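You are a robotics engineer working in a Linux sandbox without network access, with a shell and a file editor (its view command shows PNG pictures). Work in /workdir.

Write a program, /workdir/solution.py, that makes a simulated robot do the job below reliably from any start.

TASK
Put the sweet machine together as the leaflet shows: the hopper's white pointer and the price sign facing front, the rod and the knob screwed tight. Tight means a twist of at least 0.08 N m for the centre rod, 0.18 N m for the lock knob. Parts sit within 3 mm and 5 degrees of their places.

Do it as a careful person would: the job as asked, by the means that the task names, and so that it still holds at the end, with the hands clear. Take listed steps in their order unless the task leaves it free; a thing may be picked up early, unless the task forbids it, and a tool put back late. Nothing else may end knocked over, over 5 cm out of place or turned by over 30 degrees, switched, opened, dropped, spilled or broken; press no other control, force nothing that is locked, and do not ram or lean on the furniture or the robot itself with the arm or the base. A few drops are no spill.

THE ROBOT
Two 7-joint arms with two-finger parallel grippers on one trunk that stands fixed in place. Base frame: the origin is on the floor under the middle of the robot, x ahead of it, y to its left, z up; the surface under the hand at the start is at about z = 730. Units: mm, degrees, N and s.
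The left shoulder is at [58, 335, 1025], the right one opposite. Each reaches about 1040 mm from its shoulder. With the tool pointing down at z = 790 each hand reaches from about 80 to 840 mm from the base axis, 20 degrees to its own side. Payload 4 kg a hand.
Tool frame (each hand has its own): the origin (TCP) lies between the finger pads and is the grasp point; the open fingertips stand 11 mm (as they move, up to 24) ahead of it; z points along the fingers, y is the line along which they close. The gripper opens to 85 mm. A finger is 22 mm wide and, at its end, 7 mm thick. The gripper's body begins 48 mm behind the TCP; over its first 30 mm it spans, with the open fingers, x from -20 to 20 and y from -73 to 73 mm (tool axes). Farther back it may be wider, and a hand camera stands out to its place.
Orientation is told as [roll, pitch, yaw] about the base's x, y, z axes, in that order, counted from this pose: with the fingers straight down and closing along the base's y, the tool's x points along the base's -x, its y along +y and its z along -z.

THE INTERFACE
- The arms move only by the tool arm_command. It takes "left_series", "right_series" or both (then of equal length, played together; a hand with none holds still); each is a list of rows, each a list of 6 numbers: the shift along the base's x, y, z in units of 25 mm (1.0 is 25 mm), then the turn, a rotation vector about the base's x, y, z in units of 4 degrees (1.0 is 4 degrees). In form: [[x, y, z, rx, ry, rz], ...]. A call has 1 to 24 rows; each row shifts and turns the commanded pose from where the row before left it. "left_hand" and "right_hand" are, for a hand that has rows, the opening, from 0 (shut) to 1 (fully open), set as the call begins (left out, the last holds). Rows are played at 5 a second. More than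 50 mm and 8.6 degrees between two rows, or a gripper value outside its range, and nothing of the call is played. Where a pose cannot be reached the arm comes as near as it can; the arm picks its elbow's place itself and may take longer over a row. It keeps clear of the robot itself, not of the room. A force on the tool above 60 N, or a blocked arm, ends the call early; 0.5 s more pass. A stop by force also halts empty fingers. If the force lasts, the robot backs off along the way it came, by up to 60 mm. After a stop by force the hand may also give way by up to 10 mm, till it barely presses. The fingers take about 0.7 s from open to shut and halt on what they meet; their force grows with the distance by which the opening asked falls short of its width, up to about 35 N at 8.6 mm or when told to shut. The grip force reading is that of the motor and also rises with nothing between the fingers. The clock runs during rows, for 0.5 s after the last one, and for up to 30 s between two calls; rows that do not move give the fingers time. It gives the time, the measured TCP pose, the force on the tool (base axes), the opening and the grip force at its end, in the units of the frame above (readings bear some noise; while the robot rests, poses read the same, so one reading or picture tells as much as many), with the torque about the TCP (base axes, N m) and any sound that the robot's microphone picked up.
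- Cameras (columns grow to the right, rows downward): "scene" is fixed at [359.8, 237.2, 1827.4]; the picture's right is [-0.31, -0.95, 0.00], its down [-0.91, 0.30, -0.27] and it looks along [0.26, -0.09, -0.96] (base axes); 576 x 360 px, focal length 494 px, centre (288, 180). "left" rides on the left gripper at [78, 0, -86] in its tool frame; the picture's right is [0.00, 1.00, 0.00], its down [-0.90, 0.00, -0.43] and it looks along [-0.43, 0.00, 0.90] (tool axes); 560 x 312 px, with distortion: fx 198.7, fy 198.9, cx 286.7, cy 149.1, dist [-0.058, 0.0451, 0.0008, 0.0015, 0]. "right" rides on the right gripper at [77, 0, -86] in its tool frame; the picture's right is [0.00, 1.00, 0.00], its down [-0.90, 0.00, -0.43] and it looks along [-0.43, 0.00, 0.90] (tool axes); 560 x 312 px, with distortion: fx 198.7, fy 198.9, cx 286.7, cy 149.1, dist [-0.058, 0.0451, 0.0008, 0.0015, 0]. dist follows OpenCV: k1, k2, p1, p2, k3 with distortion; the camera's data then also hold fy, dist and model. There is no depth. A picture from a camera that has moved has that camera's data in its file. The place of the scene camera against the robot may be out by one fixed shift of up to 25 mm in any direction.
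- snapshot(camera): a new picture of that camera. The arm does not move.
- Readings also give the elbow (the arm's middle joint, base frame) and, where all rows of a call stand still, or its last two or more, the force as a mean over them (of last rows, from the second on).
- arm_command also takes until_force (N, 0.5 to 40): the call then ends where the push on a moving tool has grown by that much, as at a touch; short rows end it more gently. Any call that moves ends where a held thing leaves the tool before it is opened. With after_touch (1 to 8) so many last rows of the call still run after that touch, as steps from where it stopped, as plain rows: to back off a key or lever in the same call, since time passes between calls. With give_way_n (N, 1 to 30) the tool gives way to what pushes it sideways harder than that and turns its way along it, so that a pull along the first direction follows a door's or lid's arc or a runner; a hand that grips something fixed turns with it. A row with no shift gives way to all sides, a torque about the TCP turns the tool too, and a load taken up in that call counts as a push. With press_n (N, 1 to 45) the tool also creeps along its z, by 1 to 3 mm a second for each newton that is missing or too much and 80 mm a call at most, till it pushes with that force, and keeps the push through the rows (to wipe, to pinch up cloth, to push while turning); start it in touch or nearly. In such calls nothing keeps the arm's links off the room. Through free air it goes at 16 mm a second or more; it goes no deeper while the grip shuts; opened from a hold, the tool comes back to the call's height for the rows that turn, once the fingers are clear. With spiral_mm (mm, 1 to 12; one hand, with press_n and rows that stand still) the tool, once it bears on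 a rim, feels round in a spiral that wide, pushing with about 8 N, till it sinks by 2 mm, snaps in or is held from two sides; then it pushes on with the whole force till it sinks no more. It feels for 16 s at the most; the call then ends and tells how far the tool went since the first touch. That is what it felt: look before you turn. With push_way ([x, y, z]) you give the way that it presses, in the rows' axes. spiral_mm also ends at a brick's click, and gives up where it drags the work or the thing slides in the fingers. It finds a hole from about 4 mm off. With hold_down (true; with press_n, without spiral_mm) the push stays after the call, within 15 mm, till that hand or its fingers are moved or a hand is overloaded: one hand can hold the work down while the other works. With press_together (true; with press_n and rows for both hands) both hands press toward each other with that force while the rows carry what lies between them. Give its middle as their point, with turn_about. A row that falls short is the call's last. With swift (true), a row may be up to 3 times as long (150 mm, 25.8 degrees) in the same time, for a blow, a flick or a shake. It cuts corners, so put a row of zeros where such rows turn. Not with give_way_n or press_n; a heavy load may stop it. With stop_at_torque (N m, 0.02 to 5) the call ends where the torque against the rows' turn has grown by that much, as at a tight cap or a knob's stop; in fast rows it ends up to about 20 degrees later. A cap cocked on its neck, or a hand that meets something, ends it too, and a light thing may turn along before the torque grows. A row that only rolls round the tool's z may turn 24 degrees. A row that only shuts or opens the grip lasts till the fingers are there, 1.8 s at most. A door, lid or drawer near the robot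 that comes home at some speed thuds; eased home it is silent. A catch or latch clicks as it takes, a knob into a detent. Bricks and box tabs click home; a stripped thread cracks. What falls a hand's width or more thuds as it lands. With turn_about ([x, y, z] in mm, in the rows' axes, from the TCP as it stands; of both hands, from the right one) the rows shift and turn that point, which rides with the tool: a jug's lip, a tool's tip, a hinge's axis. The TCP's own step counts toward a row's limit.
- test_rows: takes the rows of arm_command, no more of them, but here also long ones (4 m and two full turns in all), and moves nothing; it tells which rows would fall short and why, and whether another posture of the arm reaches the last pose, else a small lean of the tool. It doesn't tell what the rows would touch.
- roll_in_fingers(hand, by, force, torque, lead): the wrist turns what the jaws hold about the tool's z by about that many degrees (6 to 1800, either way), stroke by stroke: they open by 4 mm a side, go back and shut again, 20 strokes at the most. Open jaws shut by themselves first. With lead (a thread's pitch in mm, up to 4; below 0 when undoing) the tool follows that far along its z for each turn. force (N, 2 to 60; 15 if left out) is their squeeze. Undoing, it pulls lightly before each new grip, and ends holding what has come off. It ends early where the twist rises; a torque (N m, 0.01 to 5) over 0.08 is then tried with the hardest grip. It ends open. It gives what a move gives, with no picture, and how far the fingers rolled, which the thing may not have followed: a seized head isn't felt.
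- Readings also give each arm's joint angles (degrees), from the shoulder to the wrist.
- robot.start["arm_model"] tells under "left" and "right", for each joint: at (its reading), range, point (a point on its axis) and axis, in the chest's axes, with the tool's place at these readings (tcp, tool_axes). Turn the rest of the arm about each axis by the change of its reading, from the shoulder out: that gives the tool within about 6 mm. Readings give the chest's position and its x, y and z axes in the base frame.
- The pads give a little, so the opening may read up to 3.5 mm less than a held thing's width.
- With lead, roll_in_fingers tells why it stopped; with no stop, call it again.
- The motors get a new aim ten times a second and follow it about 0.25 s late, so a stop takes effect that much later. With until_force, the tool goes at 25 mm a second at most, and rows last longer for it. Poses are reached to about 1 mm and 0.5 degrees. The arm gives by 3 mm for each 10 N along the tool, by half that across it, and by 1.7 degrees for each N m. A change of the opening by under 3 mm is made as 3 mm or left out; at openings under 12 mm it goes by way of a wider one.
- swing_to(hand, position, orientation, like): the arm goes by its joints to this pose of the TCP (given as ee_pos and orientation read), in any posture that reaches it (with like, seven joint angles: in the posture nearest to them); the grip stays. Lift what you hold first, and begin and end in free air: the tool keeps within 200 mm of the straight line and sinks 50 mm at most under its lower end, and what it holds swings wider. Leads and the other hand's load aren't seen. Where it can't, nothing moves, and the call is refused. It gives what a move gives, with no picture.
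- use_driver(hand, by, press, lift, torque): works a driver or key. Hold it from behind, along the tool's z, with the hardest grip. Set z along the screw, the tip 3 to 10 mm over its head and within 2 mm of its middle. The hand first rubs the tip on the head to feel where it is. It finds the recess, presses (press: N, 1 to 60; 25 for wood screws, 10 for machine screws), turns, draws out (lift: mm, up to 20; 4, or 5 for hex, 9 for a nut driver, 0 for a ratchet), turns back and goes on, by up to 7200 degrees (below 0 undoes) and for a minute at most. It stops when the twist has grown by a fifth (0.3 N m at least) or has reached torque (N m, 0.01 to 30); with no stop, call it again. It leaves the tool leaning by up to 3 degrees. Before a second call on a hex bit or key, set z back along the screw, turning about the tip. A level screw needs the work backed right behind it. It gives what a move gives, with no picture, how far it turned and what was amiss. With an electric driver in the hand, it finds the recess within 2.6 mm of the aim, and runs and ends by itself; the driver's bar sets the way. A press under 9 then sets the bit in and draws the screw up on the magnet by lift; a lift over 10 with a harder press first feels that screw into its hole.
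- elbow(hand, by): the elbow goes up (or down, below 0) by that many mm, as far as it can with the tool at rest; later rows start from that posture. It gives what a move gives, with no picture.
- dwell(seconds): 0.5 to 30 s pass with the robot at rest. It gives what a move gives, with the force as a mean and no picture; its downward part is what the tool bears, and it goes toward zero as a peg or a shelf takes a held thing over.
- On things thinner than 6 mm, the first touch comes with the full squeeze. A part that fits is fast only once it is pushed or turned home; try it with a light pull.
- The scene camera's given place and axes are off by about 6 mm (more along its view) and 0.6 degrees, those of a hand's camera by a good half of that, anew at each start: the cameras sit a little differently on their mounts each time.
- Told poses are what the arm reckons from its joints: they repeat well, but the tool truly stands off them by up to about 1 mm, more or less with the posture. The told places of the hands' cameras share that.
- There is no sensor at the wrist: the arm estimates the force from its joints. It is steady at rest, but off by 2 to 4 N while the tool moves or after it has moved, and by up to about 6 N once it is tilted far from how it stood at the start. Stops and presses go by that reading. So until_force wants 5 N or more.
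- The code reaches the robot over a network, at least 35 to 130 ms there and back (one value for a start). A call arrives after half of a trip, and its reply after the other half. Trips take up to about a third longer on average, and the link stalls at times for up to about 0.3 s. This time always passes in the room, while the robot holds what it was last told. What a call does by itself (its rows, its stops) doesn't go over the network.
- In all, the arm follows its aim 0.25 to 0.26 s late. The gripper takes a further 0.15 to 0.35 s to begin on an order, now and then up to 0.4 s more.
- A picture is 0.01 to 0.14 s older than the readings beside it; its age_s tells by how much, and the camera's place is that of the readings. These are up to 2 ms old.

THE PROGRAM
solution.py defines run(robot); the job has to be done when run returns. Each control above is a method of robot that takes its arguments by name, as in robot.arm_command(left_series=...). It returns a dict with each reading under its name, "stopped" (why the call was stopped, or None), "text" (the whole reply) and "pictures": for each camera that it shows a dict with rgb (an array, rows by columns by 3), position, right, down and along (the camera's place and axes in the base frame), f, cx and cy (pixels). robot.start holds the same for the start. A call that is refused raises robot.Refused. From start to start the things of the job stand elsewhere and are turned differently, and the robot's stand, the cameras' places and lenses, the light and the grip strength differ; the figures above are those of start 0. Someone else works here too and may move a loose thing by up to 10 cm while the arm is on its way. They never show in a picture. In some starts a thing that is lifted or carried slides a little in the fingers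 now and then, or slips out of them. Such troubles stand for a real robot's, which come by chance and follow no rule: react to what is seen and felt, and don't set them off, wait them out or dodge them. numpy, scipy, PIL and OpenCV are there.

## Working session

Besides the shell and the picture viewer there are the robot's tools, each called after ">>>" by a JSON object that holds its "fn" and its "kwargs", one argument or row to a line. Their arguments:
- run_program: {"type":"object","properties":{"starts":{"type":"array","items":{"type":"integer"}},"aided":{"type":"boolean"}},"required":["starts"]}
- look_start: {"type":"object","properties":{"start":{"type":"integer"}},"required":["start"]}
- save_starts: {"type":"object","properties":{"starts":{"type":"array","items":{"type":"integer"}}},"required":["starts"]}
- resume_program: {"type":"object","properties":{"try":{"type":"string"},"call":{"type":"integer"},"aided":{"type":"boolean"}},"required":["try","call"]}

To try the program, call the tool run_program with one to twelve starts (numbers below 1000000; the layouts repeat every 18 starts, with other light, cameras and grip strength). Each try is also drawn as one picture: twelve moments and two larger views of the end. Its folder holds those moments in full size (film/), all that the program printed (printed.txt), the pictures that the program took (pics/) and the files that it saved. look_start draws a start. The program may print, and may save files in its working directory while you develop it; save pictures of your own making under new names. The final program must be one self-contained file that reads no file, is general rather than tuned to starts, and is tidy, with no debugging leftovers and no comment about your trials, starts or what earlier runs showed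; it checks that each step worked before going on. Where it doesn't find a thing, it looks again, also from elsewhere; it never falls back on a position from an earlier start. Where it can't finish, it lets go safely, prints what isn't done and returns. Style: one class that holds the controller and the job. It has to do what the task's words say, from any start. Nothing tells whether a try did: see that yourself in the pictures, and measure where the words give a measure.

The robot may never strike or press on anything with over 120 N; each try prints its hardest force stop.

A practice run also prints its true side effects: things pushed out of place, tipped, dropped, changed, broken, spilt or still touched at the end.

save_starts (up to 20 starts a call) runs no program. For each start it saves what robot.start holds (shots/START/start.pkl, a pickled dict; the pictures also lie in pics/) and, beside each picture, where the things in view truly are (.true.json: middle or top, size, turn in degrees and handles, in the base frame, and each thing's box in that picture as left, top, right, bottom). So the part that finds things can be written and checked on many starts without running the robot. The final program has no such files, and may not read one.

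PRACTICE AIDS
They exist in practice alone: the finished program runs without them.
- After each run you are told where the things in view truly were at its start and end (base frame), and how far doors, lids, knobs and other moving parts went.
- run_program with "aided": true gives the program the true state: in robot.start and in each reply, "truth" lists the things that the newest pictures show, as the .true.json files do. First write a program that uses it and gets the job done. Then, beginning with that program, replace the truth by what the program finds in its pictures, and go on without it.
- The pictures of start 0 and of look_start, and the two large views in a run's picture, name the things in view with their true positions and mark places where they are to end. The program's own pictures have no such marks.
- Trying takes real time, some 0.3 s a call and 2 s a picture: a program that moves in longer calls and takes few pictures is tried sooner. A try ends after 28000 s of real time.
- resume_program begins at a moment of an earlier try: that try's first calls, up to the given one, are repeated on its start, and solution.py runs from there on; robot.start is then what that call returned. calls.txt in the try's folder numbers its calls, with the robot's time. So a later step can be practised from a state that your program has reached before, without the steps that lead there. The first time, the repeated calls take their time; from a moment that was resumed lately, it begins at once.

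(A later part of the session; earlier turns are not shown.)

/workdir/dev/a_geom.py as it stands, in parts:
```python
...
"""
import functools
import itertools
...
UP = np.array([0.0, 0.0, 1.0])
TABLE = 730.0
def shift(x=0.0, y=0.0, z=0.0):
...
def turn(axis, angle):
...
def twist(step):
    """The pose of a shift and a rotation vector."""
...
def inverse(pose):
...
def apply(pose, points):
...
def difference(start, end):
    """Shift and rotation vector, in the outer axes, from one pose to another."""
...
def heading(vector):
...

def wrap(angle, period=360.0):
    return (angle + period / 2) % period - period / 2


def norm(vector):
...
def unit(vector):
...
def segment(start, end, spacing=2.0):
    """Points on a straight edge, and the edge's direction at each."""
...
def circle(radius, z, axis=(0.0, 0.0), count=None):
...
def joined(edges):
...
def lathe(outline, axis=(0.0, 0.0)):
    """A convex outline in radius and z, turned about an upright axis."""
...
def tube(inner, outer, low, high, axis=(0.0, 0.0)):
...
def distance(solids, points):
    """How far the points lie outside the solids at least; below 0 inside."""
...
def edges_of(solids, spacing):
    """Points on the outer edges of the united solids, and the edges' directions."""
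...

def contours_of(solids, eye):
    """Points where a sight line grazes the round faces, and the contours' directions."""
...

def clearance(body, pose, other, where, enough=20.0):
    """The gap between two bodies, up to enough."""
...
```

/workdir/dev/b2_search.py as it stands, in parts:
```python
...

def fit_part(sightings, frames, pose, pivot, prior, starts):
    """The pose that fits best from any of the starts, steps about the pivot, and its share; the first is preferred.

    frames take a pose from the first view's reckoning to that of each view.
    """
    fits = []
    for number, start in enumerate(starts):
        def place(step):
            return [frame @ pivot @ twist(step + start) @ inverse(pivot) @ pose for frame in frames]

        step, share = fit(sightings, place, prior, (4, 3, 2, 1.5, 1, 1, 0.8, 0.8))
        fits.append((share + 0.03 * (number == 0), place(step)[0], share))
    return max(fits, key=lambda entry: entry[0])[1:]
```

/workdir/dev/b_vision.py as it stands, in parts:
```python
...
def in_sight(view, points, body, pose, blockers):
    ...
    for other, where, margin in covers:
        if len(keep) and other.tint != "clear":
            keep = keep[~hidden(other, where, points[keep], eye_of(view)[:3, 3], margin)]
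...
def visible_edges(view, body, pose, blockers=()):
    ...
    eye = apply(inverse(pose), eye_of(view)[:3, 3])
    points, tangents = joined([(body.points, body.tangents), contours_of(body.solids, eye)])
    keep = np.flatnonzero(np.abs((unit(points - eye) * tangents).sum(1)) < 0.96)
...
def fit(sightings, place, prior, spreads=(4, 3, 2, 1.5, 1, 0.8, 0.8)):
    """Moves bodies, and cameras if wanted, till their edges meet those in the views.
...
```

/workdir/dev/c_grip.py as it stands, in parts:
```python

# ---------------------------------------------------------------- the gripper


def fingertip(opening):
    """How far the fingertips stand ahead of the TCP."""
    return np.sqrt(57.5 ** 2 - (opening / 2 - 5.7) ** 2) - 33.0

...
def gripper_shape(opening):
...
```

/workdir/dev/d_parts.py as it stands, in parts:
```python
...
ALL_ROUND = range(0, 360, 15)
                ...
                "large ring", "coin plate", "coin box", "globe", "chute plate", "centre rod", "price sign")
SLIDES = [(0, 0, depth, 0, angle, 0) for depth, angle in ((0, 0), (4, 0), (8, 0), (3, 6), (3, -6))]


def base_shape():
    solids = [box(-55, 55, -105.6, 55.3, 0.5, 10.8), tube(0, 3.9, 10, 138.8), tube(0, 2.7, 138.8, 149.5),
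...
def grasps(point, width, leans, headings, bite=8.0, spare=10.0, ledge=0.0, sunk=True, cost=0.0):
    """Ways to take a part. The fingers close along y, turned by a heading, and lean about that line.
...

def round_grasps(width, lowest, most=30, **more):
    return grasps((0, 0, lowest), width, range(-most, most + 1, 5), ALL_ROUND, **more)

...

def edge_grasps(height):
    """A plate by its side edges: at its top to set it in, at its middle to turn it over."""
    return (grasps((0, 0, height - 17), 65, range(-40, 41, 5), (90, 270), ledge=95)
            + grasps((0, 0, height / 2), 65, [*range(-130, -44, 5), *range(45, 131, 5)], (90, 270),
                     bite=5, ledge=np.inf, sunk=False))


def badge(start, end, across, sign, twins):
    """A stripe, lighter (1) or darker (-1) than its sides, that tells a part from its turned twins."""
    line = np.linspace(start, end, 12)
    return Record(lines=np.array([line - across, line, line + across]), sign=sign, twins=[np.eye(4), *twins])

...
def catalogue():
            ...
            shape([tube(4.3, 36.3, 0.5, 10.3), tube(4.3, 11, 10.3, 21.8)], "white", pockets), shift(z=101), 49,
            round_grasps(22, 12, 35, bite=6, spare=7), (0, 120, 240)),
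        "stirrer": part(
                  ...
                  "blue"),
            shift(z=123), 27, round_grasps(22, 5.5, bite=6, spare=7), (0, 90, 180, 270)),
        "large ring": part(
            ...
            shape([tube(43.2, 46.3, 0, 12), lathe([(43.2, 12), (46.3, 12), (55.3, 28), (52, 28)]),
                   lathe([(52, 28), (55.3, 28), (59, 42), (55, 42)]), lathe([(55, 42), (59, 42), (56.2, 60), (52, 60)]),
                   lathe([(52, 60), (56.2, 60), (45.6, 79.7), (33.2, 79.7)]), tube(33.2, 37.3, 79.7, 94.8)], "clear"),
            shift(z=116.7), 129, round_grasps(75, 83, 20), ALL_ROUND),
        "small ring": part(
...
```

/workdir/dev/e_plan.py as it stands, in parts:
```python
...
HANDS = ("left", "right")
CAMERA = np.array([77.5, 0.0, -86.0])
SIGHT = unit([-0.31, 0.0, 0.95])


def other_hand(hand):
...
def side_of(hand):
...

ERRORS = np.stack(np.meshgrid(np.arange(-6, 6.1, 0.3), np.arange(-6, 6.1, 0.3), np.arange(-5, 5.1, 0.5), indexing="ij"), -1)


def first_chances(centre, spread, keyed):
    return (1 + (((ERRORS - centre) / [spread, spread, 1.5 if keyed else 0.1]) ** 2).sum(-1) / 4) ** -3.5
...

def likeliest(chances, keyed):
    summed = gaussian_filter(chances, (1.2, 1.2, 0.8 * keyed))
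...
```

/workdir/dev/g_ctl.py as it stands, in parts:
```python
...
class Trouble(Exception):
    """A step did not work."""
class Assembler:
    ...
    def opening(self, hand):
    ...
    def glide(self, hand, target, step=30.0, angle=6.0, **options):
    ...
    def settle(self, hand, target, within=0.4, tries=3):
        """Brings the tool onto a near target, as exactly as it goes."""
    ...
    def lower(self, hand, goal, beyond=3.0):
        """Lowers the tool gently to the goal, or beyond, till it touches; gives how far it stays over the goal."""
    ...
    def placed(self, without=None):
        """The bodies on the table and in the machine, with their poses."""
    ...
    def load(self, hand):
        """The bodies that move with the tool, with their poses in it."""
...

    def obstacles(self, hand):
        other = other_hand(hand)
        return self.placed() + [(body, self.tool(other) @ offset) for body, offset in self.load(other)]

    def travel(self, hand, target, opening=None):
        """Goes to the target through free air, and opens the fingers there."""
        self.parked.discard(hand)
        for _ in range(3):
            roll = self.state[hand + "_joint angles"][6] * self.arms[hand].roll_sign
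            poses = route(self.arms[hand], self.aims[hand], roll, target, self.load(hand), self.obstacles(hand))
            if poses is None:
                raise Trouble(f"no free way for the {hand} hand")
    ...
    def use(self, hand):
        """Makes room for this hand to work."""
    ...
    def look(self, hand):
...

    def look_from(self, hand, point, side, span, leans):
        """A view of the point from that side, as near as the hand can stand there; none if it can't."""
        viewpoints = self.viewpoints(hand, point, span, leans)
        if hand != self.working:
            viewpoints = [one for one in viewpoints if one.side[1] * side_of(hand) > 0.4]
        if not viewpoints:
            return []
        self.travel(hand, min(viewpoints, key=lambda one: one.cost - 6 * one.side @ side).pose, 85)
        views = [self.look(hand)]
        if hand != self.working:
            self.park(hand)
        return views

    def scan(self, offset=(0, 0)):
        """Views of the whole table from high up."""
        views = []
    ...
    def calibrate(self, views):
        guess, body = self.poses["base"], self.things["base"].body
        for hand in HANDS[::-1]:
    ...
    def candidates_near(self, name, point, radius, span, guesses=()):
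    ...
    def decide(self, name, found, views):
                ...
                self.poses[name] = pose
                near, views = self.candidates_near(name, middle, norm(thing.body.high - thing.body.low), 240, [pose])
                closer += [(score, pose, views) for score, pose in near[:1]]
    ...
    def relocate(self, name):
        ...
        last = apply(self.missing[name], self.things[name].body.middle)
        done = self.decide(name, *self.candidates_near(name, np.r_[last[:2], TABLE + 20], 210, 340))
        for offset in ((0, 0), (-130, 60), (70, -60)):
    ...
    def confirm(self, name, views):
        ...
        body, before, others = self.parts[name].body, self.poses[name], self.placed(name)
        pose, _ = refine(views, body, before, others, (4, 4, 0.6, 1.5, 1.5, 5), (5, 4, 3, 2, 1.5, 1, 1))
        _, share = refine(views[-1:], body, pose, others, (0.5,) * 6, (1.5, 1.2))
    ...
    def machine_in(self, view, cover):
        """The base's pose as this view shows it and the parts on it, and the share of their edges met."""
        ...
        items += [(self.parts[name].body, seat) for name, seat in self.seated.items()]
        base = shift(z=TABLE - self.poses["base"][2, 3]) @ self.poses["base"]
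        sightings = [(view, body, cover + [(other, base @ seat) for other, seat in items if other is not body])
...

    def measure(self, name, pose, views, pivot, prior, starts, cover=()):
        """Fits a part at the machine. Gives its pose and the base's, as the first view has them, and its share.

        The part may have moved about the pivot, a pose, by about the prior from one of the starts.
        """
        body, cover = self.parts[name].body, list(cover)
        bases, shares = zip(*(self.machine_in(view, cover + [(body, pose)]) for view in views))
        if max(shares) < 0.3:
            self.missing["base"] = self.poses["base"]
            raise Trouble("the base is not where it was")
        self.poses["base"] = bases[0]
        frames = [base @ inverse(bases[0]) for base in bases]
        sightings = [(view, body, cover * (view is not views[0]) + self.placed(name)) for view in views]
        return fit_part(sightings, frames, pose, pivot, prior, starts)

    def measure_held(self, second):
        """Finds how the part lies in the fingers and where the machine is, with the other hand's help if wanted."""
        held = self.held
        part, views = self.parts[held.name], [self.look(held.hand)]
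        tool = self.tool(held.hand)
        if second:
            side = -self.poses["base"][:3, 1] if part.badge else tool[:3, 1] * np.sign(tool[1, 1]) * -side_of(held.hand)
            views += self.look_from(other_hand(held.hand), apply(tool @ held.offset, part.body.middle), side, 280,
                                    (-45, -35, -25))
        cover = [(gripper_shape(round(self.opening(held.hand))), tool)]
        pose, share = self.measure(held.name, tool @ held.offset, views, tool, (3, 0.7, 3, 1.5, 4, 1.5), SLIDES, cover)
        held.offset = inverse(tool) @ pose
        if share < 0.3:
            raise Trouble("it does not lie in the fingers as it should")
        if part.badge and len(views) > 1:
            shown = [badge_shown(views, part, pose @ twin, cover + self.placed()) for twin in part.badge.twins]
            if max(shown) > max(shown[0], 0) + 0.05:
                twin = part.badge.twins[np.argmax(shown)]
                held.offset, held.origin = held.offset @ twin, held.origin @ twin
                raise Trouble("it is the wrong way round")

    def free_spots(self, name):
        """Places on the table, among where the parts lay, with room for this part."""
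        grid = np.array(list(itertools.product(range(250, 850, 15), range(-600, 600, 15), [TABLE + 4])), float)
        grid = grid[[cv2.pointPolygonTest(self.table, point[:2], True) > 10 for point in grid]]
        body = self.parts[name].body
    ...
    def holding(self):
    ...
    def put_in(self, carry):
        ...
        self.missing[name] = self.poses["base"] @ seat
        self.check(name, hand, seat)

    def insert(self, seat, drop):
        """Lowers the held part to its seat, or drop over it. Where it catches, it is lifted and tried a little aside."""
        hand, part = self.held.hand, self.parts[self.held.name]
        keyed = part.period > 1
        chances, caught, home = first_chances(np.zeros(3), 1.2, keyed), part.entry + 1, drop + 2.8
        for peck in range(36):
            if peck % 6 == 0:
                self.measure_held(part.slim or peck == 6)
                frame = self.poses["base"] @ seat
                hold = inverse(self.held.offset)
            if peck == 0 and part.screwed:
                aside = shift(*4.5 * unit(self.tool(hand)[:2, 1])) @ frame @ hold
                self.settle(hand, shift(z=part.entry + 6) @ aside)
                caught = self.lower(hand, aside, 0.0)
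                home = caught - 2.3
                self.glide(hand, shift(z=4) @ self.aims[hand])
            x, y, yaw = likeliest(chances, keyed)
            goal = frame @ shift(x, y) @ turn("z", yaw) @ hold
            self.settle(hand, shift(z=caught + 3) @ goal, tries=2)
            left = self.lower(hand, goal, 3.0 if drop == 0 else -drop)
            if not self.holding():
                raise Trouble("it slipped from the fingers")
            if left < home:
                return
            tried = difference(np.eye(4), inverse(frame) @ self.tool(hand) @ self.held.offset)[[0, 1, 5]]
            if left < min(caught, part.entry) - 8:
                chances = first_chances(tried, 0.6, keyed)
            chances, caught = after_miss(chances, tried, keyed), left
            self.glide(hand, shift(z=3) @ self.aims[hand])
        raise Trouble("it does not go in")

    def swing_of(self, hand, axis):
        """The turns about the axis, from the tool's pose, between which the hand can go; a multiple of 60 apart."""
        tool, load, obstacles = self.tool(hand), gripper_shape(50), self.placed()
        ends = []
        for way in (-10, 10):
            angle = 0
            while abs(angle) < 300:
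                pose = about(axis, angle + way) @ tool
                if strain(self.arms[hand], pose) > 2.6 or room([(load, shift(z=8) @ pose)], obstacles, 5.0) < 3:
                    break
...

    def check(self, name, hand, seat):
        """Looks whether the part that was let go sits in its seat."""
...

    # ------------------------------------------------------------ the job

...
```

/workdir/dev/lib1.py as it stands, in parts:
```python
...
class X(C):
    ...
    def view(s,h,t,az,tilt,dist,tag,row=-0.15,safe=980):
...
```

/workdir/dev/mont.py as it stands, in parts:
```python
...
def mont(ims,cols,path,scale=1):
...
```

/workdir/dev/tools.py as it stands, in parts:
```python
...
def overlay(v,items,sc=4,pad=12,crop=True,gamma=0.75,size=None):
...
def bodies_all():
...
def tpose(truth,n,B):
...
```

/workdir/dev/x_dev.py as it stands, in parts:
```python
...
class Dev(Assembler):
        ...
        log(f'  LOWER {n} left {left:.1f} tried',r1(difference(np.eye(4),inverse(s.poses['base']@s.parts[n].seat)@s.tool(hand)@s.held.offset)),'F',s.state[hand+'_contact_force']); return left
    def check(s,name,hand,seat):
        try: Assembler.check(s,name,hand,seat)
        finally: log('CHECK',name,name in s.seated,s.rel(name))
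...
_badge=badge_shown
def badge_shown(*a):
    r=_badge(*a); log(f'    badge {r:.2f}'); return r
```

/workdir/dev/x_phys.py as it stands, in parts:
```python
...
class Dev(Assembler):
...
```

View /workdir/tmp/m.png

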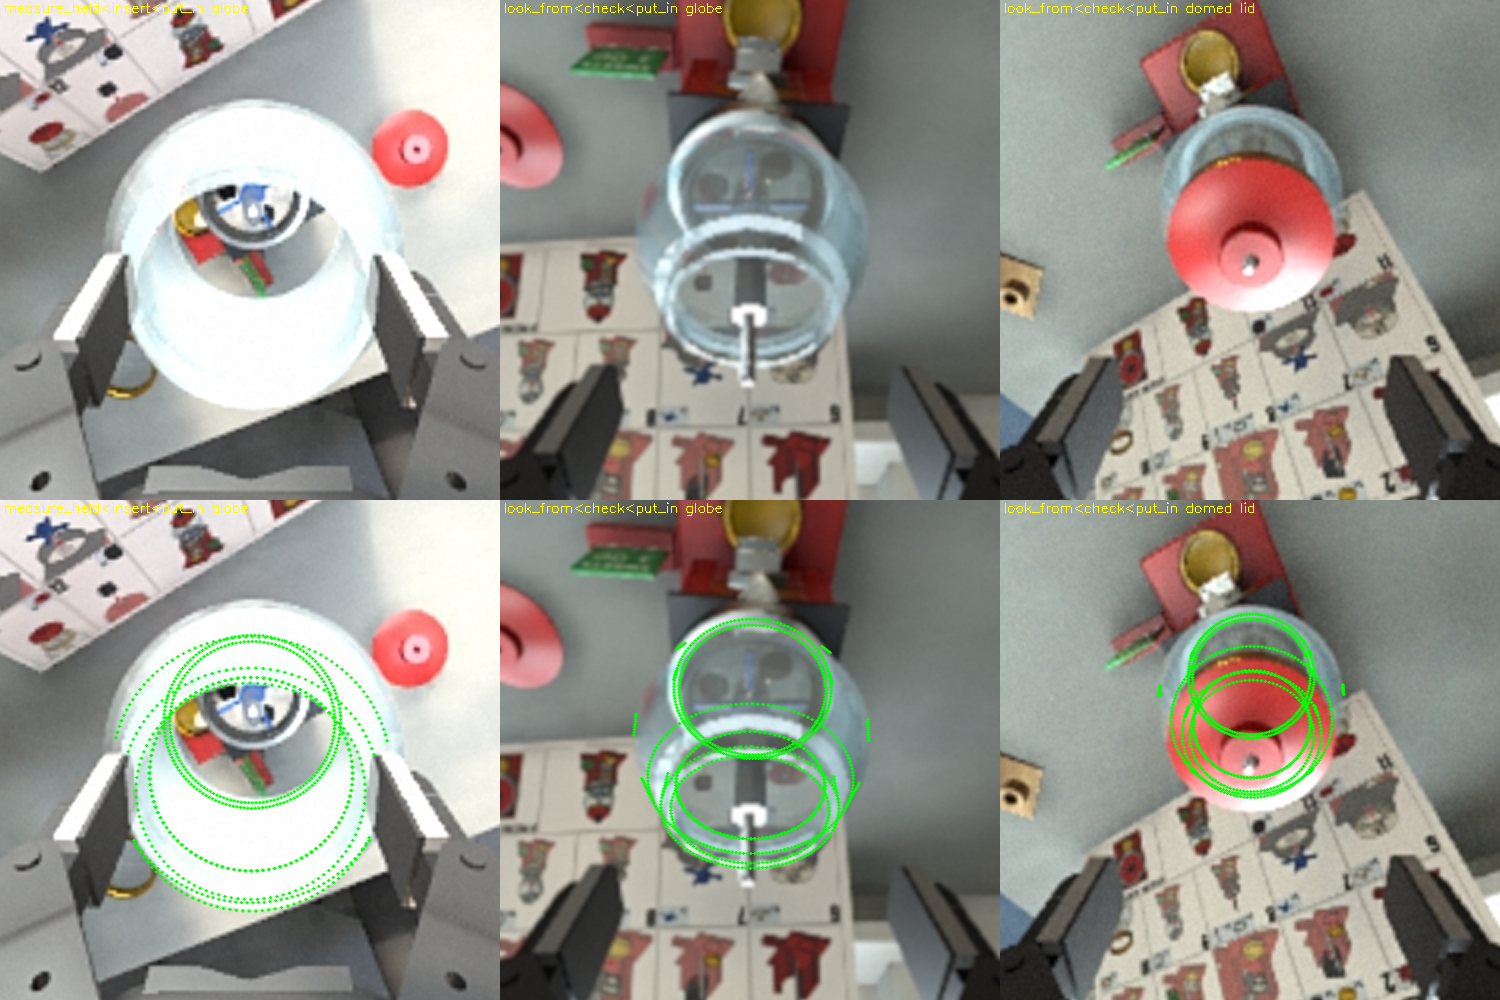

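```bash
cd /workdir; export OMP_NUM_THREADS=1
python - <<'E'
import sys; sys.path.insert(0,'tmp'); from ed import *
p='dev/a_geom.py'
between(p,'def contours_of','def clearance','''def contours_of(body, eye):
    """Points where a sight line grazes the round faces, and the contours' directions."""
    edges = []
    if body.belly:
        centre, radii = body.belly
        far = (eye - centre) / radii
        across = unit(np.cross(far, UP))
        plane = np.array([across, np.cross(unit(far), across), UP])
        ring, tangents = circle(np.sqrt(max(1 - 1 / (far @ far), 0)), 0, count=150)
        points = centre + (far / (far @ far) + ring @ plane) * radii
        near = distance(body.solids, points) < 1.5
        return points[near], unit(tangents @ plane * radii)[near]
    for solid in body.solids:
        if solid.axis is None:
            continue
        offset = eye[:2] - solid.axis
        for a, b, normal in zip(solid.outline, np.roll(solid.outline, -1, 0), solid.sides):
            if normal[0] < 0.3:
                continue
            cosine = (a[0] - normal[1] / normal[0] * (eye[2] - a[1])) / max(norm(offset), 1e-6)
            for side in (-1, 1) if abs(cosine) < 0.95 else ():
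                frame = shift(*solid.axis) @ turn("z", heading(offset) + side * np.degrees(np.arccos(cosine)))
                edges.append(segment(*apply(frame, [(a[0], 0, a[1]), (b[0], 0, b[1])])))
    return joined(edges)


def shape(solids, tint="grey", marks=(), spacing=2.0, seen=None, belly=None):
    """A body. marks are further edges that show on it, seen the solids that can hide something from a camera.

    belly is the centre and the radii of an ellipsoid that gives the body's contour.
    """
    corners = np.vstack([solid.corners for solid in solids])
    points, tangents = joined([edges_of(solids, spacing), *marks])
    low, high = corners.min(0), corners.max(0)
    return Record(solids=solids, seen=seen or solids, tint=tint, points=points, tangents=tangents, belly=belly,
                  corners=corners, low=low, high=high, middle=(low + high) / 2)


''')
sub(p,'def wrap(','''def upright(pose):
    """The pose, set straight on the table."""
    return shift(*pose[:2, 3], TABLE) @ turn("z", heading(pose[:2, 0]))


def wrap(''')
p='dev/b_vision.py'
sub(p,'contours_of(body.solids, eye)','contours_of(body, eye)')
sub(p,'if len(keep) and other.tint != "clear":','if len(keep):')
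p='dev/b2_search.py'
between(p,'def fit_part',None,'''def fit_part(sightings, frames, pose, pivot, prior, starts):
    """The pose that fits best, and its share: near the given one, unless one of the starts leads to a better.

    starts are steps about the pivot. frames take a pose from the first view's reckoning to that of each view.
    """
    fits = []
    for start, spread, bonus in [(0, np.minimum(prior, 1), 0.04)] + [(start, prior, 0) for start in starts]:
        def place(step):
            return [frame @ pivot @ twist(step + start) @ inverse(pivot) @ pose for frame in frames]

        step, share = fit(sightings, place, spread, (4, 3, 2, 1.5, 1, 1, 0.8, 0.8))
        fits.append((share + bonus, place(step)[0], share))
    return max(fits, key=lambda entry: entry[0])[1:]
''')
sub('dev/e_plan.py','CAMERA = np.array([77.5, 0.0, -86.0])\nSIGHT = unit([-0.31, 0.0, 0.95])\n','')
sub('dev/c_grip.py','the gripper\n\n','the gripper\n\nCAMERA = np.array([77.5, 0.0, -86.0])\nSIGHT = unit([-0.31, 0.0, 0.95])\n\n')
p='dev/d_parts.py'
sub(p,'''lathe([(52, 28), (55.3, 28), (59, 42), (55, 42)]), lathe([(55, 42), (59, 42), (56.2, 60), (52, 60)]),''','''lathe([(52, 28), (55.3, 28), (58.3, 44), (55, 44)]),
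                   lathe([(55, 44), (58.3, 44), (56.2, 60), (52, 60)]),''')
sub(p,'''tube(33.2, 37.3, 79.7, 94.8)], "clear"),''','''tube(33.2, 37.3, 79.7, 94.8)],
                  belly=(45.5 * UP, np.array([58.6, 58.6, 54.5]))),''')
sub(p,'def round_grasps(width, lowest, most=30, **more):\n    return grasps((0, 0, lowest), width, range(-most, most + 1, 5), ALL_ROUND, **more)',
 'def round_grasps(width, lowest, most=30, flats=0.0, **more):\n    """flats is the heading at which the fingers meet two facets squarely."""\n    return grasps((0, 0, lowest), width, range(-most, most + 1, 5), np.add(ALL_ROUND, flats), **more)')
sub(p,'round_grasps(22, 12, 35, bite=6','round_grasps(22, 12, 35, 7.5, bite=6')
sub(p,'round_grasps(22, 5.5, bite=6','round_grasps(22, 5.5, 30, 7.5, bite=6')
between(p,'def edge_grasps','def badge','''def edge_grasps(height):
    """A plate by its side edges: at its middle to turn it over, at its top to set it in, best with its face in view."""
    at_top = grasps((0, 0, height - 17), 65, range(-40, 41, 5), (90, 270), ledge=95)
    for grasp in at_top:
        _, y, z = apply(grasp.pose, CAMERA)
        grasp.cost += (max(28 - abs(heading((z - height, y))), 0) / 8) ** 2 + 2 * (y > 0)
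    return at_top + grasps((0, 0, height / 2), 65, [*range(-130, -44, 5), *range(45, 131, 5)], (90, 270),
                           bite=5, ledge=np.inf, sunk=False)


''')
sub(p,'for depth, angle in ((0, 0), (4, 0), (8, 0), (3, 6), (3, -6))]\n','''for depth, angle in ((0, 0), (4, 0), (8, 0), (3, 6), (3, -6))]
MISFITS = [(0, 0, height, x, y, 0) for height, x, y in (
    (6, 0, 0), (12, 0, 0), (0, 5, 0), (0, -5, 0), (6, 9, 0), (6, -9, 0), (6, 0, 9), (6, 0, -9))]
''')
p='dev/e_plan.py'
between(p,'def first_chances','def likeliest','''def first_chances(centre, angle, spreads):
    """Chances round a centre, with spreads along the heading angle, across it and in yaw."""
    return (1 + (((ERRORS - centre) @ turn("z", angle)[:3, :3] / spreads) ** 2).sum(-1) / 4) ** -3.5


def after_miss(chances, tried, keyed):
    return chances * (1 - 0.9 * np.exp(-(((ERRORS - tried) * [1 / 0.85, 1 / 0.85, keyed / 1.3]) ** 2).sum(-1) ** 2))


''')
sub(p,'np.arange(-6, 6.1, 0.3), np.arange(-6, 6.1, 0.3), np.arange(-5, 5.1, 0.5), indexing="ij"), -1)','*[np.linspace(-6, 6, 41)] * 2, np.linspace(-5, 5, 21), indexing="ij"), -1)')
p='dev/g_ctl.py'
sub(p,'guess, body = self.poses["base"], self.things["base"].body','guess, body = upright(self.poses["base"]), self.things["base"].body')
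sub(p,'base = shift(z=TABLE - self.poses["base"][2, 3]) @ self.poses["base"]','base = upright(self.poses["base"])')
sub(p,'(4, 4, 0.6, 1.5, 1.5, 5)','(4, 4, 0.6, 0.7, 0.7, 5)')
between(p,'    def obstacles(self','    def travel','''    def obstacles(self, hand):
        """What is in this hand's way, the other hand and its forearm included."""
        other = other_hand(hand)
        tool = self.tool(other)
        wrist = tool[:3, 3] - self.arms[other].hand * tool[:3, 2]
        way = unit(np.array(self.state[other + "_elbow"]) - wrist)
        forearm = shift(*wrist) @ turn("z", heading(way)) @ turn("y", np.degrees(np.arccos(way[2])))
        return self.placed() + [(body, tool @ offset) for body, offset in self.load(other)] + [
            (LIMB, forearm), (LIMB, tool @ shift(z=-470))]

''')
sub('dev/c_grip.py','SIGHT = unit([-0.31, 0.0, 0.95])\n','SIGHT = unit([-0.31, 0.0, 0.95])\nLIMB = shape([tube(0, 75, -30, 350)], spacing=15.0)\n')
between(p,'    def look_from','    def scan','''    def look_from(self, hand, point, side, span, leans):
        """A view of the point from as near that side as the hand gets; the idle hand keeps to its own half."""
        viewpoints = [one for one in self.viewpoints(hand, point, span, leans)
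                      if hand == self.working or one.side[1] * side_of(hand) > 0.4]
        views = []
        for viewpoint in sorted(viewpoints, key=lambda one: one.cost - 6 * one.side @ side)[:3]:
            with contextlib.suppress(Trouble):
                self.travel(hand, viewpoint.pose, 85)
                views.append(self.look(hand))
                break
        if hand != self.working:
            self.use(self.working)
        return views

''')
sub('dev/a_geom.py','import functools','import contextlib\nimport functools')
sub(p,'near, views = self.candidates_near(name, middle, norm(thing.body.high - thing.body.low), 240, [pose])','radius = norm(thing.body.high - thing.body.low) + middle[2] - TABLE\n                near, views = self.candidates_near(name, middle, radius, 240, [pose])')
sub(p,'np.r_[last[:2], TABLE + 20], 210, 340))','np.r_[last[:2], TABLE + 20], 210, 340,\n                                                       [self.missing[name]]))')
between(p,'    def measure(self','    def free_spots','''    def measure(self, name, pose, views, pivot, prior, starts, cover=()):
        """Fits the machine and a part at it. Gives the part's pose as the first view has it, and the lesser share.

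        The part may have moved about the pivot, a pose, by about the prior from one of the starts.
        """
        body, cover = self.parts[name].body, list(cover)
        bases, shares = zip(*(self.machine_in(view, cover + [(body, pose)]) for view in views))
        if max(shares) > 0.25:
            self.poses["base"] = bases[0]
        elif len(views) > 1:
            self.missing["base"] = self.poses["base"]
            raise Trouble("the base is not where it was")
        frames = [base @ inverse(bases[0]) for base in bases]
        sightings = [(view, body, cover * (view is not views[0]) + self.placed(name)) for view in views]
        pose, share = fit_part(sightings, frames, pose, pivot, prior, starts)
        return pose, min(share, max(shares))

    def measure_held(self, helped=False):
        """Finds how the part lies in the fingers and where the machine is, with the other hand's help if need be."""
        held, part = self.held, self.parts[self.held.name]
        views, tool = [self.look(held.hand)], self.tool(held.hand)
        if helped:
            side = tool[:3, 1] * np.sign(tool[1, 1]) * -side_of(held.hand) - self.poses["base"][:3, 1] * bool(part.badge)
            views += self.look_from(other_hand(held.hand), apply(tool @ held.offset, part.body.middle), unit(side), 280,
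                                    (-45, -35, -25))
        cover = [(gripper_shape(round(self.opening(held.hand))), tool)]
        pose, share = self.measure(held.name, tool @ held.offset, views, tool, (3, 0.7, 3, 1.5, 4, 2.5), SLIDES, cover)
        if share < 0.38 and not helped:
            return self.measure_held(True)
        if share < 0.22:
            raise Trouble("it does not lie in the fingers as it should")
        held.offset = inverse(tool) @ pose
        if part.badge and part.slim and helped:
            shown = [badge_shown(views, part, pose @ twin, cover + self.placed()) for twin in part.badge.twins]
            if max(shown) > max(shown[0], 0) + 0.06:
                twin = part.badge.twins[np.argmax(shown)]
                held.offset, held.origin = held.offset @ twin, held.origin @ twin
                raise Trouble("it is the wrong way round")
        return None

''')
sub(p,'        self.check(name, hand, seat)\n','        self.check(name, hand, seat, carry.drop)\n')
between(p,'    def insert(self','    def swing_of','''    def insert(self, seat, drop):
        """Lowers the held part to its seat, or drop over it. Where it catches, it is lifted and tried a little aside."""
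        held, hand, part = self.held, self.held.hand, self.parts[self.held.name]
        keyed, foot = part.period > 1, part.body.corners[part.body.corners[:, 2] < 3]
        self.measure_held(part.slim)
        angle = heading((inverse(self.poses["base"] @ seat) @ self.tool(hand))[:2, 0])
        chances = first_chances(0, angle, (1.5, 0.8, 0.8 if keyed else 0.1))
        caught, home = part.entry + 1, drop + (2.0 if drop else 2.8)
        if part.screwed:
            aside = shift(*4.5 * unit(self.tool(hand)[:2, 1])) @ self.poses["base"] @ seat @ inverse(held.offset)
            self.settle(hand, shift(z=part.entry + 6) @ aside)
            caught = self.lower(hand, aside, 0.0)
            home = caught - 2.3
            self.glide(hand, shift(z=4) @ self.aims[hand])
        for peck in range(40):
            x, y, yaw = likeliest(chances, keyed)
            frame, offset = self.poses["base"] @ seat, held.offset
            goal = frame @ shift(x, y) @ turn("z", yaw) @ inverse(offset)
            self.settle(hand, shift(z=caught + 3) @ goal, tries=2)
            left = self.lower(hand, goal, 0.5 - drop if drop else 3.0)
            if not self.holding():
                raise Trouble("it slipped from the fingers")
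            reached = inverse(frame) @ self.tool(hand)
            if left < home and not part.screwed:
                self.measure_held()
                heights = apply(reached @ held.offset, foot)[:, 2]
                pushed_up = (heights - apply(reached @ offset, foot)[:, 2]).max()
                left = min(left + max(pushed_up - 0.7, 0), heights.max() - 0.5)
            if left < home:
                return
            tried = difference(np.eye(4), reached @ offset)[[0, 1, 5]]
            if keyed and left < min(caught, part.entry) - 8:
                chances = first_chances(tried, angle, (0.7, 0.6, 1.5))
            chances, caught = after_miss(chances, tried, keyed), left
            self.glide(hand, shift(z=3.5) @ self.aims[hand])
            if peck % 5 == 1 and not part.screwed:
                self.measure_held(peck % 10 == 6)
        raise Trouble("it does not go in")

''')
between(p,'    def check(self','    # ------------------------------------------------------------ the job','''    def check(self, name, hand, seat, drop):
        """Looks whether the part that was let go sits in its seat; looks from more sides before saying no."""
        part, views = self.parts[name], [self.look(hand)]
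        for sides in ([(0, -1)], [(1, -0.3), (-1, -0.3)]):
            expected = self.poses[name] = self.poses["base"] @ seat
            for side in sides:
                views += self.look_from(hand, apply(expected, part.body.middle), self.poses["base"][:3, :2] @ side, 200,
                                        (-20, -10, 0))
            del self.poses[name]
            pose, share = self.measure(name, expected, views, expected, (1, 1, 2, 2, 2, 2),
                                       MISFITS + [(0, 0, height, 0, 0, 0) for height in np.arange(18, drop + 4, 6)])
            error = difference(*(there @ shift(*part.body.middle) for there in (self.poses["base"] @ seat, pose)))
            if share > 0.3 and norm(error[:3]) < 2.8 and norm(error[3:5]) < 3.8 and abs(error[5]) < 4.5:
                self.seated[name] = inverse(self.poses["base"]) @ pose
                del self.missing[name]
                return
        if share > 0.3:
            self.poses[name] = pose
            del self.missing[name]
        raise Trouble("it does not sit right")

''')
p='dev/x_dev.py'
sub(p,'''def check(s,name,hand,seat):
        try: Assembler.check(s,name,hand,seat)''','''def check(s,name,*a):
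        try: Assembler.check(s,name,*a)''')
E
cat > tmp/h2.py <<'E'
import sys,time; sys.path.insert(0,'dev'); import tools; tools.full(); from tools import *
P,B=bodies_all(); R=pickle.load(open('tmp/bundle.pkl','rb')); n='globe'; ims=[]
for run in RUNS16:
    V,cams=views(run,only=('lifted globe','over globe','hover globe','after globe'))
    for h in('left','right'): cams[h].error=R[run]['cams'][h]
    out=run[9:]
    for v in V:
        if n not in v.truth: continue
        if v.shot['held']: p,sh=fit_part([(v,B[n],())],[np.eye(4)],v.tool@v.shot['held']['offset'],v.tool,(3,.7,3,1.5,4,2.5),SLIDES)
        else: p,sh=refine([v],B[n],tpose(v.truth,n,B),())
        out+=f" |{v.tag[:3]} {sh:.2f} {np.round(apply(p,B[n].middle)-v.truth[n]['centre'],1)} {np.degrees(np.arccos(p[2,2])):.0f}/{v.truth[n]['tilt']}"
        if v.tag[0] in'oh': ims.append(overlay(v,[(B[n],p,())],size=330,gamma=1))
    print(out)
mont(ims[:15],5,'tmp/m.png')
E
python tmp/h2.py
```

```text
0
2 |hov 0.44 [0.5 0.2 0.1] 0/0 |lif 0.63 [0.8 1.  0.4] 1/1 |ove 0.52 [-0.1  0.8 -0. ] 0/0 |aft 0.46 [1.  0.6 0. ] 0/0
3
4
5 |hov 0.42 [-0.2  0.2 -0.1] 0/0 |lif 0.60 [-0.2 -0.2  0.7] 0/0 |ove 0.48 [0.3 0.1 0.5] 0/0 |aft 0.47 [ 0.2  0.9 -0.2] 0/0
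7 |hov 0.48 [ 0.8 -0.1  0.1] 0/0 |lif 0.48 [ 0.9 -0.5  0.6] 0/0 |ove 0.54 [-0.  -0.4  0.8] 0/0 |aft 0.53 [-0.1 -0.8 -0. ] 0/0
8
9
11 |hov 0.45 [ 0.4 -1.   0. ] 0/0 |lif 0.59 [-0.3 -0.3  0.3] 0/0 |ove 0.55 [ 0.4 -0.7  0.5] 1/0 |aft 0.54 [-0.3 -0.  -0. ] 0/0
13
16 |hov 0.48 [-0.3  0.6  0. ] 0/0 |lif 0.54 [-0.4 -0.   0.6] 1/0 |ove 0.54 [-0.5 -0.1  0.5] 0/0 |aft 0.49 [-0.9  0.8 -0.1] 0/0
17 |hov 0.50 [-0.8  0.5  0. ] 0/0 |lif 0.68 [-0.7  0.9  0.2] 0/0 |ove 0.69 [-0.4  0.5  0.3] 0/0 |aft 0.57 [0.2 0.  0. ] 0/0
```

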